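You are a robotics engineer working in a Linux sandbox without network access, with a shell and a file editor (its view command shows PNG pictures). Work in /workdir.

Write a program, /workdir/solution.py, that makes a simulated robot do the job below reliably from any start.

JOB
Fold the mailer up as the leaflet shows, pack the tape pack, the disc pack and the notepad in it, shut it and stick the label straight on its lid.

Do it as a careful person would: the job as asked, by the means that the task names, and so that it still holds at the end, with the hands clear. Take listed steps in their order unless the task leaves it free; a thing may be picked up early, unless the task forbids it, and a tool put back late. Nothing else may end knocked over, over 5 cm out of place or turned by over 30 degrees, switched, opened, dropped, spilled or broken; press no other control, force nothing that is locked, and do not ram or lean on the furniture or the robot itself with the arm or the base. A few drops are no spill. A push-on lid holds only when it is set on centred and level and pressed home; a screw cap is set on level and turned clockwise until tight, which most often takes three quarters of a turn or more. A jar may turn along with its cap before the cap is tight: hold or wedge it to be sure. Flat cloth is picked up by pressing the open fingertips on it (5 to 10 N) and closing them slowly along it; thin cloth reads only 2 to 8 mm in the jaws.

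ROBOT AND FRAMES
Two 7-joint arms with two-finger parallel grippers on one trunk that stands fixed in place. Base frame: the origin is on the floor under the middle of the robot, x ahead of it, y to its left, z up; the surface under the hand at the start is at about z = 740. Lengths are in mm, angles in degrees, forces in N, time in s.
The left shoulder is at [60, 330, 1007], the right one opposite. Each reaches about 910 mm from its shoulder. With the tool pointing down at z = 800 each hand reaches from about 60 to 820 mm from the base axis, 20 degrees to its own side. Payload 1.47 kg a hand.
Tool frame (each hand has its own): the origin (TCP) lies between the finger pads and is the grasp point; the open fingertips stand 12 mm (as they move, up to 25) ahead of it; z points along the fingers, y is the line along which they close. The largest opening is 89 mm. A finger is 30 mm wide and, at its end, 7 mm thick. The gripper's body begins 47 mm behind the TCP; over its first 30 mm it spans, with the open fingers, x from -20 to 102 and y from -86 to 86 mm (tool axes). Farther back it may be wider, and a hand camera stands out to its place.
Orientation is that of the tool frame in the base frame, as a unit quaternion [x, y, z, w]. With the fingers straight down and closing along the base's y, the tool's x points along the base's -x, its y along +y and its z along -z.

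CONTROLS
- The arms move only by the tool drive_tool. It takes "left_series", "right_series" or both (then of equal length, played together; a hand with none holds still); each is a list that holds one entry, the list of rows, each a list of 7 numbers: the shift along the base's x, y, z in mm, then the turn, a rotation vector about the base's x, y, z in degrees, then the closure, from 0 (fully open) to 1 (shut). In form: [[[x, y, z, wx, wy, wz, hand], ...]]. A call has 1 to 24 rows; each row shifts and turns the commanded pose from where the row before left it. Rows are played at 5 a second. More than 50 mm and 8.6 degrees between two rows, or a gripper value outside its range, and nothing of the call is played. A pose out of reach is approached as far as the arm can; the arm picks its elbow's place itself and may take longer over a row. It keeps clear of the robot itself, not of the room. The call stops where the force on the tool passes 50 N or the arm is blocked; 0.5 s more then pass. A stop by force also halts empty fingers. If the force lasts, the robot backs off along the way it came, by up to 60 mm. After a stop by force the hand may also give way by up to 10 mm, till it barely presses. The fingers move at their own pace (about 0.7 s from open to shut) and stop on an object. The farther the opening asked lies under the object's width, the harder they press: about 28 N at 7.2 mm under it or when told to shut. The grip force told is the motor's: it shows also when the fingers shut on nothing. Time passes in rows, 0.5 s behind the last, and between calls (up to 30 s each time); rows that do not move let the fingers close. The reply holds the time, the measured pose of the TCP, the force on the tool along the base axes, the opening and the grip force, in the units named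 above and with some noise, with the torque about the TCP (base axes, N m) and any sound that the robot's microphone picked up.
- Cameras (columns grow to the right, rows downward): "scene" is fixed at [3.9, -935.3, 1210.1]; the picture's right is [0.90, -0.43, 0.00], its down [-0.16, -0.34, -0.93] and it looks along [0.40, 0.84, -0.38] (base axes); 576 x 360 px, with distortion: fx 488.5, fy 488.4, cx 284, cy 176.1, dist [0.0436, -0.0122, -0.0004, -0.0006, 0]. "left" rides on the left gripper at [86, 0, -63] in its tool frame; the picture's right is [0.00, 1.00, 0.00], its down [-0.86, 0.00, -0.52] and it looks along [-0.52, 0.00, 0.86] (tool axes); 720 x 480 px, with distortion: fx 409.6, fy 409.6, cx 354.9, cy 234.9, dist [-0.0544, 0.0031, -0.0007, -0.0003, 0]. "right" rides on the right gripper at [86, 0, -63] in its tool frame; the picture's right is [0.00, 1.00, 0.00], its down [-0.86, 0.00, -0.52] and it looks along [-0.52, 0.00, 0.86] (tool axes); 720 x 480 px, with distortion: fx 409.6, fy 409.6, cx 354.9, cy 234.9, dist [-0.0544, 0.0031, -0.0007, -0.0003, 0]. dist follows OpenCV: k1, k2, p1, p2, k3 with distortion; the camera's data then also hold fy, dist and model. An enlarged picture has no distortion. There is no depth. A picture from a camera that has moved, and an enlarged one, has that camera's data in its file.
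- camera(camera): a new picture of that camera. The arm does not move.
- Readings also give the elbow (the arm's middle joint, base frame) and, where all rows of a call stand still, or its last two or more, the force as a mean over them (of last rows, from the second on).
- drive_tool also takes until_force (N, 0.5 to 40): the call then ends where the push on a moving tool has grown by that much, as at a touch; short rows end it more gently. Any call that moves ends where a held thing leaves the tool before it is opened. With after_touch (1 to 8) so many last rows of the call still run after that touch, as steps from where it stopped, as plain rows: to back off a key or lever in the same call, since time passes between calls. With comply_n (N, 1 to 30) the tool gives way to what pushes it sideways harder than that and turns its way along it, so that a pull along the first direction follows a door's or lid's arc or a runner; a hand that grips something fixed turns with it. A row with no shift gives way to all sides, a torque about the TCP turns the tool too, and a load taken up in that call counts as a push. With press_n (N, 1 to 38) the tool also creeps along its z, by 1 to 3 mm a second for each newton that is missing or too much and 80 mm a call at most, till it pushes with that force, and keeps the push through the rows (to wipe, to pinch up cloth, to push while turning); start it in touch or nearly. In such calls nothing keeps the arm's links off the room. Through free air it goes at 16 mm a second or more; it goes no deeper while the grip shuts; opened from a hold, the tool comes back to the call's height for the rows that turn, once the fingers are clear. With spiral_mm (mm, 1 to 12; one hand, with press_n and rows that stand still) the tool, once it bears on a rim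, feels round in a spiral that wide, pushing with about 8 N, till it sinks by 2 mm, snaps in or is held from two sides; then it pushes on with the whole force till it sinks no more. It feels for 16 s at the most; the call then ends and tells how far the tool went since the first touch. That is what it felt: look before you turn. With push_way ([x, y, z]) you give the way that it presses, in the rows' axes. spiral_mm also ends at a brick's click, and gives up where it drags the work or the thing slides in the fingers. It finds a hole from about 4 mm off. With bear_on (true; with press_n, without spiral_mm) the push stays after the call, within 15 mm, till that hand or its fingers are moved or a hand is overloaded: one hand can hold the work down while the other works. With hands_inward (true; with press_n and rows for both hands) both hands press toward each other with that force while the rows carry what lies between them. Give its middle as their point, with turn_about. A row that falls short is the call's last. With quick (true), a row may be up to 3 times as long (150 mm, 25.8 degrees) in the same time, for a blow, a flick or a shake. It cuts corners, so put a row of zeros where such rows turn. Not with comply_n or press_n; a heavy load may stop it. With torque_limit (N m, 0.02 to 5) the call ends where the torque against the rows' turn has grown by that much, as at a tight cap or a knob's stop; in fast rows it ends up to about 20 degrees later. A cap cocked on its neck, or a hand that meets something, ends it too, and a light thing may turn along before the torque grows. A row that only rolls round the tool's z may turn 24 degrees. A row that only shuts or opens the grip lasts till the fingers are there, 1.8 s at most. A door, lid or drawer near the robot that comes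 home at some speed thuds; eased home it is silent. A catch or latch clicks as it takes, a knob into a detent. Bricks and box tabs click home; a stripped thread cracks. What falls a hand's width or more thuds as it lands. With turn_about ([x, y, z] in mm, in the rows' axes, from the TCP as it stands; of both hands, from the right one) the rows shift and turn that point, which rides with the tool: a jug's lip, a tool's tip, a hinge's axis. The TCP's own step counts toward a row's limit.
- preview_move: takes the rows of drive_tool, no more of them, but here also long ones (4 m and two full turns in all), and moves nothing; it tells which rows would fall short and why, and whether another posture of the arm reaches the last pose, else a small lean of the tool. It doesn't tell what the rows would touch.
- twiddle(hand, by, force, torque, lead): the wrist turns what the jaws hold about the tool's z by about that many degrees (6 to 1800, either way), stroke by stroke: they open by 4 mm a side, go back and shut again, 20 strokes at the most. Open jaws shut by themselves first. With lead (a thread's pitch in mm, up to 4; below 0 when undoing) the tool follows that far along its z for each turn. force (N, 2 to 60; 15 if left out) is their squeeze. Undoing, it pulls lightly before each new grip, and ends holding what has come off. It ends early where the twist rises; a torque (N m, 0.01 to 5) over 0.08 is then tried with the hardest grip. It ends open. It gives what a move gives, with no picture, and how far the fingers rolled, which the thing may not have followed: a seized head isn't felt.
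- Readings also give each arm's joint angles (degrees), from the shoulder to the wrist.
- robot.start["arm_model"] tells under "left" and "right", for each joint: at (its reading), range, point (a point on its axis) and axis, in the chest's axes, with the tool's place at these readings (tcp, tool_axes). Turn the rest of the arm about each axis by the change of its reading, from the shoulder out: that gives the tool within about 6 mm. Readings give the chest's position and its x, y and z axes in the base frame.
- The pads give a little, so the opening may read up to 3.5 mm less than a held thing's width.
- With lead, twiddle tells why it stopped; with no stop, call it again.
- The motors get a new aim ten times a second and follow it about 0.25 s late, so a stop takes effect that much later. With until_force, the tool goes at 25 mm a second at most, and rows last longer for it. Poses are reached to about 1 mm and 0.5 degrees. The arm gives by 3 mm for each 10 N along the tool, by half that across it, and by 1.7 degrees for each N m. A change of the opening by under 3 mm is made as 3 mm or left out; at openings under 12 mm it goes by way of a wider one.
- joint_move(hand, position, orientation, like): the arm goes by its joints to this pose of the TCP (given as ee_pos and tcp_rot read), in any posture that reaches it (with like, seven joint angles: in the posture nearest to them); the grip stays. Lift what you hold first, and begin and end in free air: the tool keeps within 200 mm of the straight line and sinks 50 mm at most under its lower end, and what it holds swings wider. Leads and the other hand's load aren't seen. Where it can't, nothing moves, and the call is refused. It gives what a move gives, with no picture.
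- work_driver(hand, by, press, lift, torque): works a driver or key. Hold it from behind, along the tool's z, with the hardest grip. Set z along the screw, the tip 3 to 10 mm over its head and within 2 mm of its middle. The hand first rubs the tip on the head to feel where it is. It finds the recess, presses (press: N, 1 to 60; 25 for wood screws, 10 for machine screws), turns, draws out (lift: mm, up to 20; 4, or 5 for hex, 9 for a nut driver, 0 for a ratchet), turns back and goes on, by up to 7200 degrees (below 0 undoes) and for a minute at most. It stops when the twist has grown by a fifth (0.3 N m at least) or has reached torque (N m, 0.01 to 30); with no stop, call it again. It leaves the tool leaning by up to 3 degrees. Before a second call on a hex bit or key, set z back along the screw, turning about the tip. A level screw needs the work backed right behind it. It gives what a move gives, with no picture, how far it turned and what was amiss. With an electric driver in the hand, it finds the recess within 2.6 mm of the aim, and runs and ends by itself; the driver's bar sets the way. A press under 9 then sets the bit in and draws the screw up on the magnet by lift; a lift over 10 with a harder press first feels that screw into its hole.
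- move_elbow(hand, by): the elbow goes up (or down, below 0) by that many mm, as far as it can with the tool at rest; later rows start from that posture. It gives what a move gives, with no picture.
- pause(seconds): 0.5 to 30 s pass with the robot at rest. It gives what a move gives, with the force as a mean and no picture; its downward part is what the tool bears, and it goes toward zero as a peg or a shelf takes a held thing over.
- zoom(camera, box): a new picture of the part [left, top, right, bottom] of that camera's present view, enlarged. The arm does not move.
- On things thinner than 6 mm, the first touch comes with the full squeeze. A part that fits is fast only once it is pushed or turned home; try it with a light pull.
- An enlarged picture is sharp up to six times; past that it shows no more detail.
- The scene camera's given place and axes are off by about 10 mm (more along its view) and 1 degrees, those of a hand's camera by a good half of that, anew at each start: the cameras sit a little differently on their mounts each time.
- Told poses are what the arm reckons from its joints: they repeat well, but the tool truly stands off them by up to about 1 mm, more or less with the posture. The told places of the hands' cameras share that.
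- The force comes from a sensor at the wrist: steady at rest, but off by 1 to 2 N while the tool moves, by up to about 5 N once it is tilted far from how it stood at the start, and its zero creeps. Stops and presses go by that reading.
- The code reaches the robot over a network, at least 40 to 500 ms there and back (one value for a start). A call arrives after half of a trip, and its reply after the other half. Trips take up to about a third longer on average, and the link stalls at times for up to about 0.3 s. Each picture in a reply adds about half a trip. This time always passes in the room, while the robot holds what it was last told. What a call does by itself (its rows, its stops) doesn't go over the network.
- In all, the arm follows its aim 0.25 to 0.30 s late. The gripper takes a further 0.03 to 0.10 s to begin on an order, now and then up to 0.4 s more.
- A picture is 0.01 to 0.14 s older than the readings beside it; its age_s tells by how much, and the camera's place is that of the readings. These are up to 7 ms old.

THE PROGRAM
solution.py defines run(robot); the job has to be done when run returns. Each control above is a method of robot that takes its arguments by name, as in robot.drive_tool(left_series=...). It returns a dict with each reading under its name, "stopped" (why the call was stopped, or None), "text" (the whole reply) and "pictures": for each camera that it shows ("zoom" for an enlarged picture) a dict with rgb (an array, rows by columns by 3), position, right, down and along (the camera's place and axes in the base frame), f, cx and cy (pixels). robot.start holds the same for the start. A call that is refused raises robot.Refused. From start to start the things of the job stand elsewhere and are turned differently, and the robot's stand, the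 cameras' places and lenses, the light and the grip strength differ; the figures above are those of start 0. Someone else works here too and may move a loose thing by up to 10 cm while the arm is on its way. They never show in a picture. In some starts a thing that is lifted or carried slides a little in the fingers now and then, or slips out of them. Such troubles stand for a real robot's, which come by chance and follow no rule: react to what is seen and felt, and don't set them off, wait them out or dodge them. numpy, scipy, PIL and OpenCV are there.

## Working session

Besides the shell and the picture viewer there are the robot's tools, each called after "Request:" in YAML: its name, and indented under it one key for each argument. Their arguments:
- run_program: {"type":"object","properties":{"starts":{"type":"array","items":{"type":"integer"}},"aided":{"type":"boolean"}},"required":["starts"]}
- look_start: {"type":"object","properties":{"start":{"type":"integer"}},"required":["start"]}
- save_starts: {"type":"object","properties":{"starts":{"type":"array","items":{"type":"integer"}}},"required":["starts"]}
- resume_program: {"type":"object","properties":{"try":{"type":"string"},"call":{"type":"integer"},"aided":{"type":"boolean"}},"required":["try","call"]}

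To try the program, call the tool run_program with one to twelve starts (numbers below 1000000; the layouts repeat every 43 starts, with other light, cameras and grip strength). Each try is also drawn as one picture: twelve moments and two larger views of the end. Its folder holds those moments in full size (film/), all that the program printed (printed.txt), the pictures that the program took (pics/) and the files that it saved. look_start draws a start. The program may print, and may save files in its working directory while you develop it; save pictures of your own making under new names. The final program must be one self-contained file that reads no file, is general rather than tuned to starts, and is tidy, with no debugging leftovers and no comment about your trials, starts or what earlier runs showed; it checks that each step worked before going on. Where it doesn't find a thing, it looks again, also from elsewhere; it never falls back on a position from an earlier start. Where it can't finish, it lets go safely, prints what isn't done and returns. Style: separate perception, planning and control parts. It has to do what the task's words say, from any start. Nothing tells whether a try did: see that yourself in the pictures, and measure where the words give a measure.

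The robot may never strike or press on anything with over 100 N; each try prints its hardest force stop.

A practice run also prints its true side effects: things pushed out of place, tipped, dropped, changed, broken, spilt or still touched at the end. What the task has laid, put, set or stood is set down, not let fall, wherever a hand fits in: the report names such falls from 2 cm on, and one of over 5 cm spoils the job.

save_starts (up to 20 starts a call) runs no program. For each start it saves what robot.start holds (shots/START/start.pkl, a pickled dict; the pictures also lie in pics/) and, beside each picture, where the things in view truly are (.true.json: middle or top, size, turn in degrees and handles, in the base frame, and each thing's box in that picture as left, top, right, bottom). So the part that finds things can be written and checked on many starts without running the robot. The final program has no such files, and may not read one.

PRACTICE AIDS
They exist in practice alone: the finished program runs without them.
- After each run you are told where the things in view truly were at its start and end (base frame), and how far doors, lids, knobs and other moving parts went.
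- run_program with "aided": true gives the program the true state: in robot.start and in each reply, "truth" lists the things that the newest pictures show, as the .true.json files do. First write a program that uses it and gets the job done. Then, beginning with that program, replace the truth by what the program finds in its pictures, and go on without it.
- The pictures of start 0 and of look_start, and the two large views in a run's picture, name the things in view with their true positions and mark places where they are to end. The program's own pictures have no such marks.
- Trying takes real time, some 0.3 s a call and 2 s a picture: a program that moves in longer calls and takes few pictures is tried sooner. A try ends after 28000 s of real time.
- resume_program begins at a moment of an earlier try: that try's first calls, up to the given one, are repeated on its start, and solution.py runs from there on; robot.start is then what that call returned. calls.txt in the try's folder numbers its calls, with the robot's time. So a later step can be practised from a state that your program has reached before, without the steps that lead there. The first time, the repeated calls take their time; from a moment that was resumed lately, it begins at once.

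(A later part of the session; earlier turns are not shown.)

```bash
cd /workdir; ls runs/100_start519; cat runs/100_start519/printed.txt; tail -40 runs/100_start519/calls.txt | cut -c1-200
```

```text
calls.txt
film
film.png
pics
printed.txt
solution.py
Stopped, since the left hand has no hold of the lid. Not done: fold the walls up, fold the ears in, roll the side walls over, pack the goods, shut the lid, stick the label on.
53 90.8 s drive_tool
54 92.2 s drive_tool
55 93.2 s drive_tool
56 95.4 s drive_tool
57 97.1 s drive_tool
58 99.9 s joint_move
59 103.1 s drive_tool
60 106.0 s joint_move
61 107.5 s drive_tool
62 107.7 s camera
63 109.9 s joint_move
64 112.0 s drive_tool
65 113.9 s drive_tool
66 115.4 s drive_tool
67 120.3 s drive_tool
68 122.8 s drive_tool
69 124.1 s drive_tool
70 126.2 s drive_tool
71 129.5 s drive_tool
72 131.0 s drive_tool
73 133.5 s joint_move
74 135.0 s drive_tool
75 135.2 s camera
76 138.2 s drive_tool
77 139.8 s drive_tool
78 142.9 s drive_tool
79 155.5 s pause
80 158.6 s drive_tool
81 162.5 s drive_tool
82 165.3 s drive_tool
83 167.2 s drive_tool
84 168.4 s drive_tool
85 170.7 s drive_tool
86 172.2 s drive_tool
87 174.5 s joint_move
88 177.0 s drive_tool
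89 178.1 s drive_tool
90 180.2 s drive_tool
91 181.9 s drive_tool
92 184.3 s joint_move
```

View /workdir/runs/100_start519/film.png

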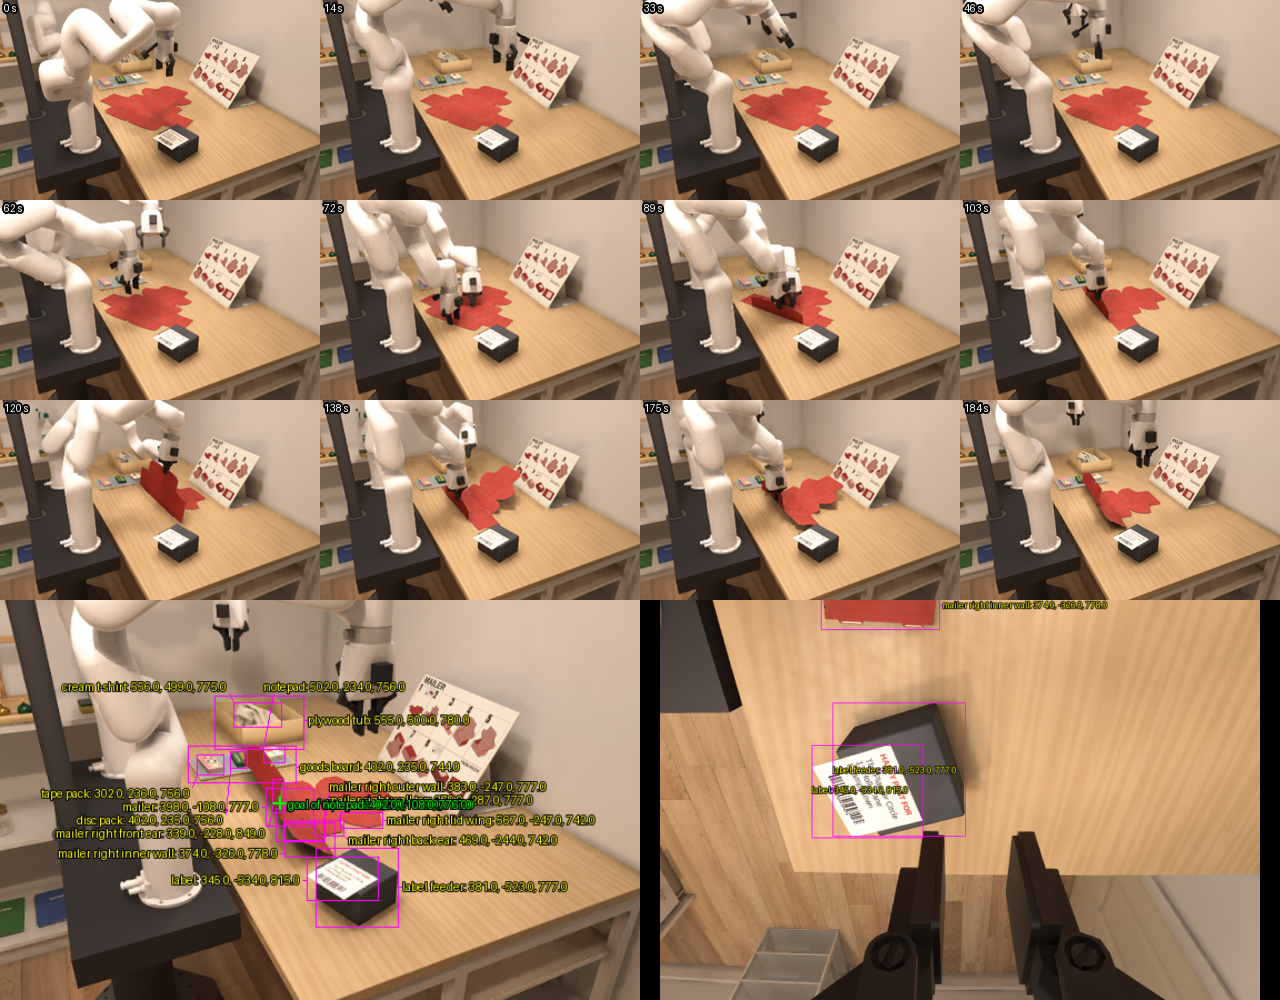

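```bash
cd /workdir; ls runs/100_start519/film runs/100_start519/pics; sed -n 1,330p src/e_fold.py
```

```text
runs/100_start519/film:
00_0s.png
01_14s.png
02_33s.png
03_46s.png
04_62s.png
05_72s.png
06_89s.png
07_103s.png
08_120s.png
09_138s.png
10_175s.png
11_184s.png

runs/100_start519/pics:
000_left.json
000_left.png
000_right.json
000_right.png
000_scene.json
000_scene.png
005_left.json
005_left.png
007_right.json
007_right.png
011_left.json
011_left.png
015_left.json
015_left.png
019_left.json
019_left.png
025_right.json
025_right.png
028_right.json
028_right.png
033_right.json
033_right.png
038_right.json
038_right.png
047_right.json
047_right.png
050_right.json
050_right.png
052_right.json
052_right.png
078_left.json
078_left.png
094_left.json
094_left.png


# ---------------------------------------------------------------- control: folding the mailer

class Folder(Work):
    """Folds the blank into a tray with its lid standing open."""

    GRIP_Y, GRIP_Z = 28, 48

    def about_y(self, pose, x, degrees):
        """A pose carried round a crease that lies on the table at x. Positive is away from the robot."""
        return pose.turned(self.box.point(x, 0, CARD / 2), spin(self.box.way(0, 1, 0), degrees))

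    def front_grip(self, hand, angle=90, opening=0.0):
        """The pose of a hand on the front wall when that stands at this angle."""
        upright = self.box.pose(hand, (-HALF_DEPTH, SIDE[hand] * self.GRIP_Y, self.GRIP_Z), 90, opening=opening)
        return self.about_y(upright, -HALF_DEPTH, angle - 90)

    def steadying_grip(self, hand, angle=90, opening=0.0):
        """A grip on the front wall that leaves the other side of the mailer free."""
        side = SIDE[hand]
        upright = self.box.pose(hand, (-HALF_DEPTH, side * 50, 42), 270, (0, side * 20), opening)
        return self.about_y(upright, -HALF_DEPTH, angle - 90)

    def prying_pad(self, x, z, opening=44, hand=RIGHT):
        return self.box.pad_pose(hand, (x, SIDE[hand] * self.GRIP_Y, z), (1, 0, 0), 90, (-6, 0), opening)

    def prying_stance(self, height):
        """The right pad before the front wall's edge, and the left hand in line with it over the base."""
        holders = [self.box.pose(LEFT, (42, -self.GRIP_Y, 17), 225, (22 - k, 20 + 2 * k)) for k in range(18)]
        holder = next((pose for pose in holders if in_reach(LEFT, pose.shifted(self.box.way(12, 0, 40)))), holders[-1])
        return {LEFT: holder.shifted(0, 0, min(height, 50)), RIGHT: self.prying_pad(-HALF_DEPTH - WALL - 6, 7 + height)}

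    def push_away(self):
        """Push the blank out if it lies at the table's edge, or nearer to the right shoulder than that arm can bend."""
        arms, edge = self.arms, -HALF_DEPTH - WALL - 8
        tip = self.prying_pad(edge, 0).tip
        lacking = max(self.site.edge + 55 - tip[0], 265 - np.linalg.norm((tip - shoulder(RIGHT))[:2]))
        if lacking < 12:
            return
        pad = partial(self.prying_pad, hand=LEFT)
        arms.park(RIGHT)
        arms.travel(LEFT, pad(edge, 150))
        self.hover(LEFT, lambda height: {LEFT: pad(edge, height)}, 150)
        arms.move(LEFT, pad(-50, 12))
        arms.touch(LEFT, (0, 0, -16))
        table = arms.aim[LEFT].tip[2] - pad(-50, CARD).tip[2]
        arms.move(LEFT, pad(-50, 20), pad(edge, 20), pad(edge, table + 0.7), speed=90)
        arms.touch(LEFT, self.box.way(lacking + 10, 0, 0), 12, 25)
        arms.shift(LEFT, self.box.way(-8, 0, 30))
        self.eyes.check_mailer(LEFT)
        arms.park(LEFT)

    def pry_front_wall(self, force):
        """Press a pad against the flat wall's edge and lift it until its crease gives. Returns whether it stayed on."""
        arms, box = self.arms, self.box

        def edge(angle):
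            return box.way(-WALL * cos(angle), 0, WALL * sin(angle))

        arms.press(RIGHT, [arms.aim[RIGHT]] * 8, box.way(1, 0, -0.1), force)
        for first, last in ((0, 8), (8, 20), (20, 35), (35, 50)):
            if first > 10 and arms.force(RIGHT) @ edge(first) / WALL < 6:
                return False
            now, middle = arms.aim[RIGHT], (first + last) / 2
            angles = steps(first, last, 1.5 if first < 10 else 3)[1:]
            path = [now.shifted(edge(angle) - edge(first)) for angle in angles]
            arms.press(RIGHT, path, box.way(cos(middle), 0, -sin(middle)), force)
        return True

    def scoop_front_wall(self):
        """Reach under the wall that has sprung back part of the way, stand it up and take hold of it."""
        arms, pad, outside = self.arms, self.prying_pad, -HALF_DEPTH - WALL - 8
        arms.move(RIGHT, pad(-115, 62), pad(outside, 50, 70), pad(outside, 6, 70), speed=70)
        arms.move(RIGHT, *[pad(-HALF_DEPTH - WALL * cos(angle), max(6, 79 * sin(angle) - 29),
                               np.interp(angle, (25, 50, 90), (70, 38, 16))) for angle in steps(20, 86, 6)], speed=50)
        arms.move(RIGHT, self.front_grip(RIGHT, opening=14), self.front_grip(RIGHT), speed=40)

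    def lift_front_wall(self):
        arms = self.arms
        self.push_away()
        for hand in (RIGHT, LEFT):
            arms.travel(hand, self.prying_stance(150)[hand])
        self.hover(RIGHT, self.prying_stance, 150)
        for force in (16, 18, 20):
            for height in (40, 0):
                self.hover(RIGHT, self.prying_stance, height)
            arms.touch(RIGHT, (0, 0, -12))
            self.hold_down(31)
            if self.pry_front_wall(force):
                break
            arms.ease_off(LEFT)
            arms.move(RIGHT, self.prying_pad(-115, 55), speed=70)
        else:
            raise Failure("the front wall keeps slipping off the finger")
        self.scoop_front_wall()
        arms.ease_off(LEFT)
        arms.move(RIGHT, self.front_grip(RIGHT), speed=40)
        arms.drive({LEFT: [self.box.pose(LEFT, (36, 180, 120), 225, (min(self.box.heading / 2, 0), 15))]})
        arms.park(LEFT)
        self.must_hold(RIGHT, "front wall")
        self.folded({"front": 90})

    def overfold_front_wall(self, top=152):
        """Hold the wall folded well over until its crease has set, so that it springs back to upright."""
        self.arms.move(RIGHT, *[self.front_grip(RIGHT, angle) for angle in steps(90, top, 6)], speed=60)
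        self.arms.wait(12)
        self.arms.move(RIGHT, *[self.front_grip(RIGHT, angle) for angle in steps(top, 88, 6)], speed=60)

    def break_back_crease(self):
        """Hold the back wall down and swing the base up by the front wall."""
        arms, box = self.arms, self.box

        def swung(angle):
            grip = self.front_grip(RIGHT, 90 + angle * 0.1)
            hinge = box.point(-HALF_DEPTH, 0, CARD / 2)
            depth = 2 * HALF_DEPTH
            return grip.shifted(box.point(HALF_DEPTH - depth * cos(angle), 0, CARD / 2 + depth * sin(angle)) - hinge)

        holder = box.pose(LEFT, (112, 40, 19), 225, (12, 32))
        arms.travel(LEFT, holder)
        self.hold_down(14)
        arms.move(RIGHT, *map(swung, steps(0, 100, 5)), speed=80)
        arms.move(RIGHT, *map(swung, steps(100, 60, 5)), speed=80)
        arms.ease_off(LEFT)
        arms.move(LEFT, arms.aim[LEFT].shifted(box.way(0, 200, 130)))
        arms.move(RIGHT, *map(swung, steps(60, 0, 5)), speed=80)

    def wing_grip(self, angle, opening=0.0, hand=LEFT):
        """The pose of a hand on the lid's wing when the back wall stands at this angle."""
        upright = self.box.pose(hand, (HALF_DEPTH, SIDE[hand] * 118, 135), 270, (0, SIDE[hand] * 55), opening)
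        return self.about_y(upright, HALF_DEPTH, 90 - angle)

    def overfold_back_wall(self, top=148):
        arms = self.arms
        ready = self.wing_grip(40, 70)
        arms.move(LEFT, ready.backed(60).shifted(0, 0, 30), ready.backed(60))
        arms.move(LEFT, ready, self.wing_grip(42), speed=70)
        arms.move(LEFT, *[self.wing_grip(angle) for angle in steps(42, 65, 6)], speed=90)
        self.must_hold(LEFT, "lid")
        arms.move(RIGHT, self.front_grip(RIGHT, 86), self.front_grip(RIGHT, 85, 40), speed=40)
        arms.move(RIGHT, arms.aim[RIGHT].backed(60), self.box.pose(RIGHT, (-60, -260, 230), 180, opening=40))
        for first, last in ((65, 100), (100, 125), (125, top)):
            arms.raise_elbow(LEFT)
            arms.move(LEFT, *[self.wing_grip(angle).shifted(0, 0, -3) for angle in steps(first, last, 5)], speed=100)
        arms.wait(6)
        arms.move(LEFT, *[self.wing_grip(angle).shifted(0, 0, -1) for angle in steps(top, 85, 5)], speed=100)
        arms.move(LEFT, self.wing_grip(82, 60), speed=40)
        arms.move(LEFT, arms.aim[LEFT].backed(70))

    def take_front_wall(self, hand, angle):
        """Take the leaning front wall between the pads, to steady the mailer."""
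        ready = self.steadying_grip(hand, angle, 44)
        self.arms.travel(hand, ready.backed(90))
        self.arms.move(hand, ready.backed(45))
        self.arms.move(hand, ready, self.steadying_grip(hand, angle, 16), self.steadying_grip(hand, angle), speed=70)
        self.arms.move(hand, self.steadying_grip(hand, 87).shifted(0, 0, -1.5), speed=40)
        self.must_hold(hand, "front wall")

    def leave_front_wall(self, hand):
        self.arms.move(hand, self.steadying_grip(hand, 87), self.steadying_grip(hand, 85, 36), speed=40)
        self.arms.move(hand, self.arms.aim[hand].backed(90))

    def ear_path(self, hand, end):
        """The shut fingers' way round the front (-1) or back (1) ear, low down so that the wall keeps standing."""
        side = SIDE[hand]
        # Each station: distance in from the wall, y, height, the hand's turn, its lean along x and outward.
        if end > 0:
            stations = [(-42, 190, 62, 195, -12, 48), (-42, 144, 22, 195, -12, 48), (10, 143, 22, 195, -18, 45),
                        (32, 135, 22, 200, -20, 42), (44, 116, 22, 205, -18, 42), (44, 92, 22, 225, -18, 40),
                        (34, 68, 22, 245, -24, 32), (25, 58, 22, 245, -26, 32)]
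        else:
            stations = [(-42, 140, 100, 225, -10, 20), (-42, 140, 20, 225, -10, 20), (12, 146, 20, 225, -8, 22),
                        (36, 138, 20, 225, -6, 25), (48, 118, 20, 225, -5, 25), (48, 96, 20, 225, -5, 25),
                        (44, 83, 20, 225, -5, 25), (39, 72, 20, 225, -4, 25)]
        return [self.box.pose(hand, (end * (HALF_DEPTH - inward), side * y, z), turn, (along, side * outward))
                for inward, y, z, turn, along, outward in stations]

    def fold_ear(self, hand, end):
        path = self.ear_path(hand, end)
        self.arms.move(hand, path[0].shifted(0, 0, 70), path[0])
        self.arms.move(hand, *path[1:5], speed=70)
        self.arms.move(hand, *path[5:], speed=70)
        self.arms.wait(3)
        self.arms.move(hand, *path[-2:-5:-1], speed=90)
        self.arms.move(hand, self.arms.aim[hand].backed(100))

    def side_path(self, hand):
        """The shut fingers' way from under the side panel until that stands upright."""
        side = SIDE[hand]
        return [self.box.pose(hand, (-30 + angle / 4, side * (HALF_WIDTH + 135 * cos(angle) + 14 * sin(angle)),
                                     max(14, 130 * sin(angle) - 4)), 90, (0, side * 45)) for angle in steps(0, 90, 7.5)]

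    def raise_side(self, hand, tipped):
        """While the other hand tips the mailer through these poses, reach under its side panel and stand that up."""
        arms, box, other = self.arms, self.box, OTHER[hand]
        path = self.side_path(hand)
        outside = path[0].shifted(box.way(0, SIDE[hand] * 40, 0))
        arms.travel(hand, outside.shifted(0, 0, 120).but(opening=0))
        arms.move(other, *tipped, speed=70)
        arms.move(hand, outside, path[0], speed=80)
        arms.move(other, *reversed(tipped), speed=70)
        arms.move(hand, *path[1:], speed=90)

    def rolling_pose(self, hand, angle):
        """The inner fingertip on the inner wall when that has been rolled over by this angle."""
        side = SIDE[hand]
        radius = np.interp(angle, (100, 150), (50, 64))
        inner = np.interp(angle, (0, 90, 150), (103, 98, 97)) - radius * sin(angle) + 12 * max(cos(angle), 0)
        opening = np.interp(angle, (55, 90), (0, 1)) * (np.interp(angle, (100, 135), (112, 106)) - inner)
        height = max(77 + radius * cos(angle), 19)
        lean = np.interp(angle, (70, 130), (0, -12)), side * np.interp(angle, (0, 70), (45, 0))
        return self.box.pose(hand, (-3, side * (inner + opening / 2), height), np.interp(angle, (0, 70), (90, 0)),
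                             lean, opening)

    def side_grip(self, hand, opening=0.0):
        """The pose of a hand astride a double side wall, its palm just over the wall's top."""
        return self.box.pose(hand, (-3, SIDE[hand] * 100, 19), 0, (-12, 0), opening)

    def roll_side(self, hand, first, last):
        self.arms.move(hand, *[self.rolling_pose(hand, angle) for angle in steps(first, last, 7)[1:]], speed=50)

    def lock_side(self, hand):
        """Squeeze the double wall shut and press on its top until the tabs click into the floor.

        Tabs that click only as the hand lets go are not fully home, and are pressed once more.
        """
        arms = self.arms
        tabs = 4 if hand == RIGHT else 2
        arms.move(hand, self.rolling_pose(hand, 172), speed=20)
        for force in (30, 34, 38):
            arms.move(hand, *[self.side_grip(hand)] * 3, speed=20)
            arms.press(hand, [arms.aim[hand].but(opening=9)] * 14, (0, 0, -1), force)
            home = arms.clicks >= tabs
            arms.jaws(hand, 26)
            arms.shift(hand, 0, 0, force * arms.GIVE + 6, speed=50)
            arms.move(hand, self.side_grip(hand, 26), speed=30)
            if home:
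                break
        if arms.clicks < tabs:
            raise Failure(f"the {hand} side wall's tabs did not click home")
        self.folded({f"{hand} {part}": 90 for part in ("outer", "top", "inner")})

    def take_wing(self, hand, angle):
        """Take the lid by its wing and stand the back wall upright."""
        ready = self.wing_grip(angle, 70, hand)
        self.arms.move(hand, ready.backed(70).shifted(0, 0, 30), ready.backed(70))
        self.arms.move(hand, ready, *[self.wing_grip(part, 0, hand) for part in steps(angle, 90, 5)], speed=70)
        self.must_hold(hand, "lid")

    def leave_wing(self, hand):
        self.arms.move(hand, self.wing_grip(88, 50, hand), speed=40)
        self.arms.move(hand, self.arms.aim[hand].backed(70))

    def take_up_front_wall(self):
        self.insist(self.lift_front_wall, ("front",))
        self.carry(RIGHT, FOR_BACK_CREASE)
        self.eyes.check_mailer(LEFT)

    def take_up_back_wall(self):
        for _ in range(3):
            self.break_back_crease()
            self.folded({"back": 37})
            self.eyes.check_mailer(LEFT, ("back",))
            if self.folds["back"] > 27:
                return
        raise Failure("the back wall does not come up")

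    def stand_up_walls(self):
        self.take_up_back_wall()
        self.arms.move(LEFT, self.box.pose(LEFT, (116, 240, 170), 225, (12, 32)))
        self.carry(RIGHT, FOR_WALLS)
        self.overfold_front_wall()
        self.overfold_back_wall()
        self.folded({"front": 86, "back": 85})
        self.folded({f"{hand} {end} ear": bent for hand in SIDE for end, bent in (("front", -17), ("back", -7))})
        self.arms.park(RIGHT)
        self.eyes.check_mailer(LEFT, ("front", "back", "lid"))
        if min(self.folds["front"], self.folds["back"]) < 60:
            raise Failure("the walls do not stay up")

    def fold_ears(self, hand, station):
        arms, eyes, holder = self.arms, self.eyes, OTHER[hand]
        self.take_front_wall(holder, self.folds["front"])
        self.carry(holder, station)
        self.folded({"front": 87})
        eyes.check_mailer(hand, ("back", "lid"))
        ears = {1: f"{hand} back ear", -1: f"{hand} front ear"}
        for _ in range(3):
            arms.move(hand, arms.aim[hand].but(opening=0).shifted(0, SIDE[hand] * 100, 0))
            for end, ear in ears.items():
                self.fold_ear(hand, end)
                self.folded({ear: 88})
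            arms.move(hand, self.box.pose(hand, (-40, SIDE[hand] * 260, 170), 225))
            view = eyes.check_mailer(hand, ("back", "lid"))
            ears = {end: ear for end, ear in ears.items() if not is_folded(view, eyes.mailer, ear)}
            if not ears:
                return
        raise Failure(f"the {hand} ears do not stay folded in")

    def fold_right_ears(self):
        self.fold_ears(RIGHT, FOR_RIGHT_EARS)
        self.leave_front_wall(LEFT)
        self.arms.park(LEFT)
        self.eyes.check_mailer(RIGHT, ("front", "back", "lid"))

    def fold_left_ears(self):
        self.fold_ears(LEFT, FOR_LEFT_SIDE)

    def fold_left_side(self):
        level = self.arms.aim[RIGHT]
        self.raise_side(LEFT, [self.about_y(level, HALF_DEPTH, angle) for angle in steps(0, 24, 4)])
        self.roll_side(LEFT, 0, 90)
        self.folded({"left outer": 88, "left top": 45, "left inner": 45})
        self.leave_front_wall(RIGHT)
        self.eyes.check_mailer(RIGHT, ("back", "lid"))
        self.take_wing(RIGHT, self.folds["back"])
        self.roll_side(LEFT, 90, 165)
        self.lock_side(LEFT)
        self.folded({"front": 90, "back": 88})
        self.arms.move(LEFT, self.side_grip(LEFT), speed=30)
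        self.leave_wing(RIGHT)

    def fold_right_side(self):
        arms = self.arms
        arms.park(RIGHT)
        self.carry(LEFT, FOR_RIGHT_SIDE)
        self.eyes.check_mailer(RIGHT, ("back", "lid"))
        arms.park(RIGHT)
        level, edge = arms.aim[LEFT], self.box.point(0, HALF_WIDTH + CARD / 2, 0)
```

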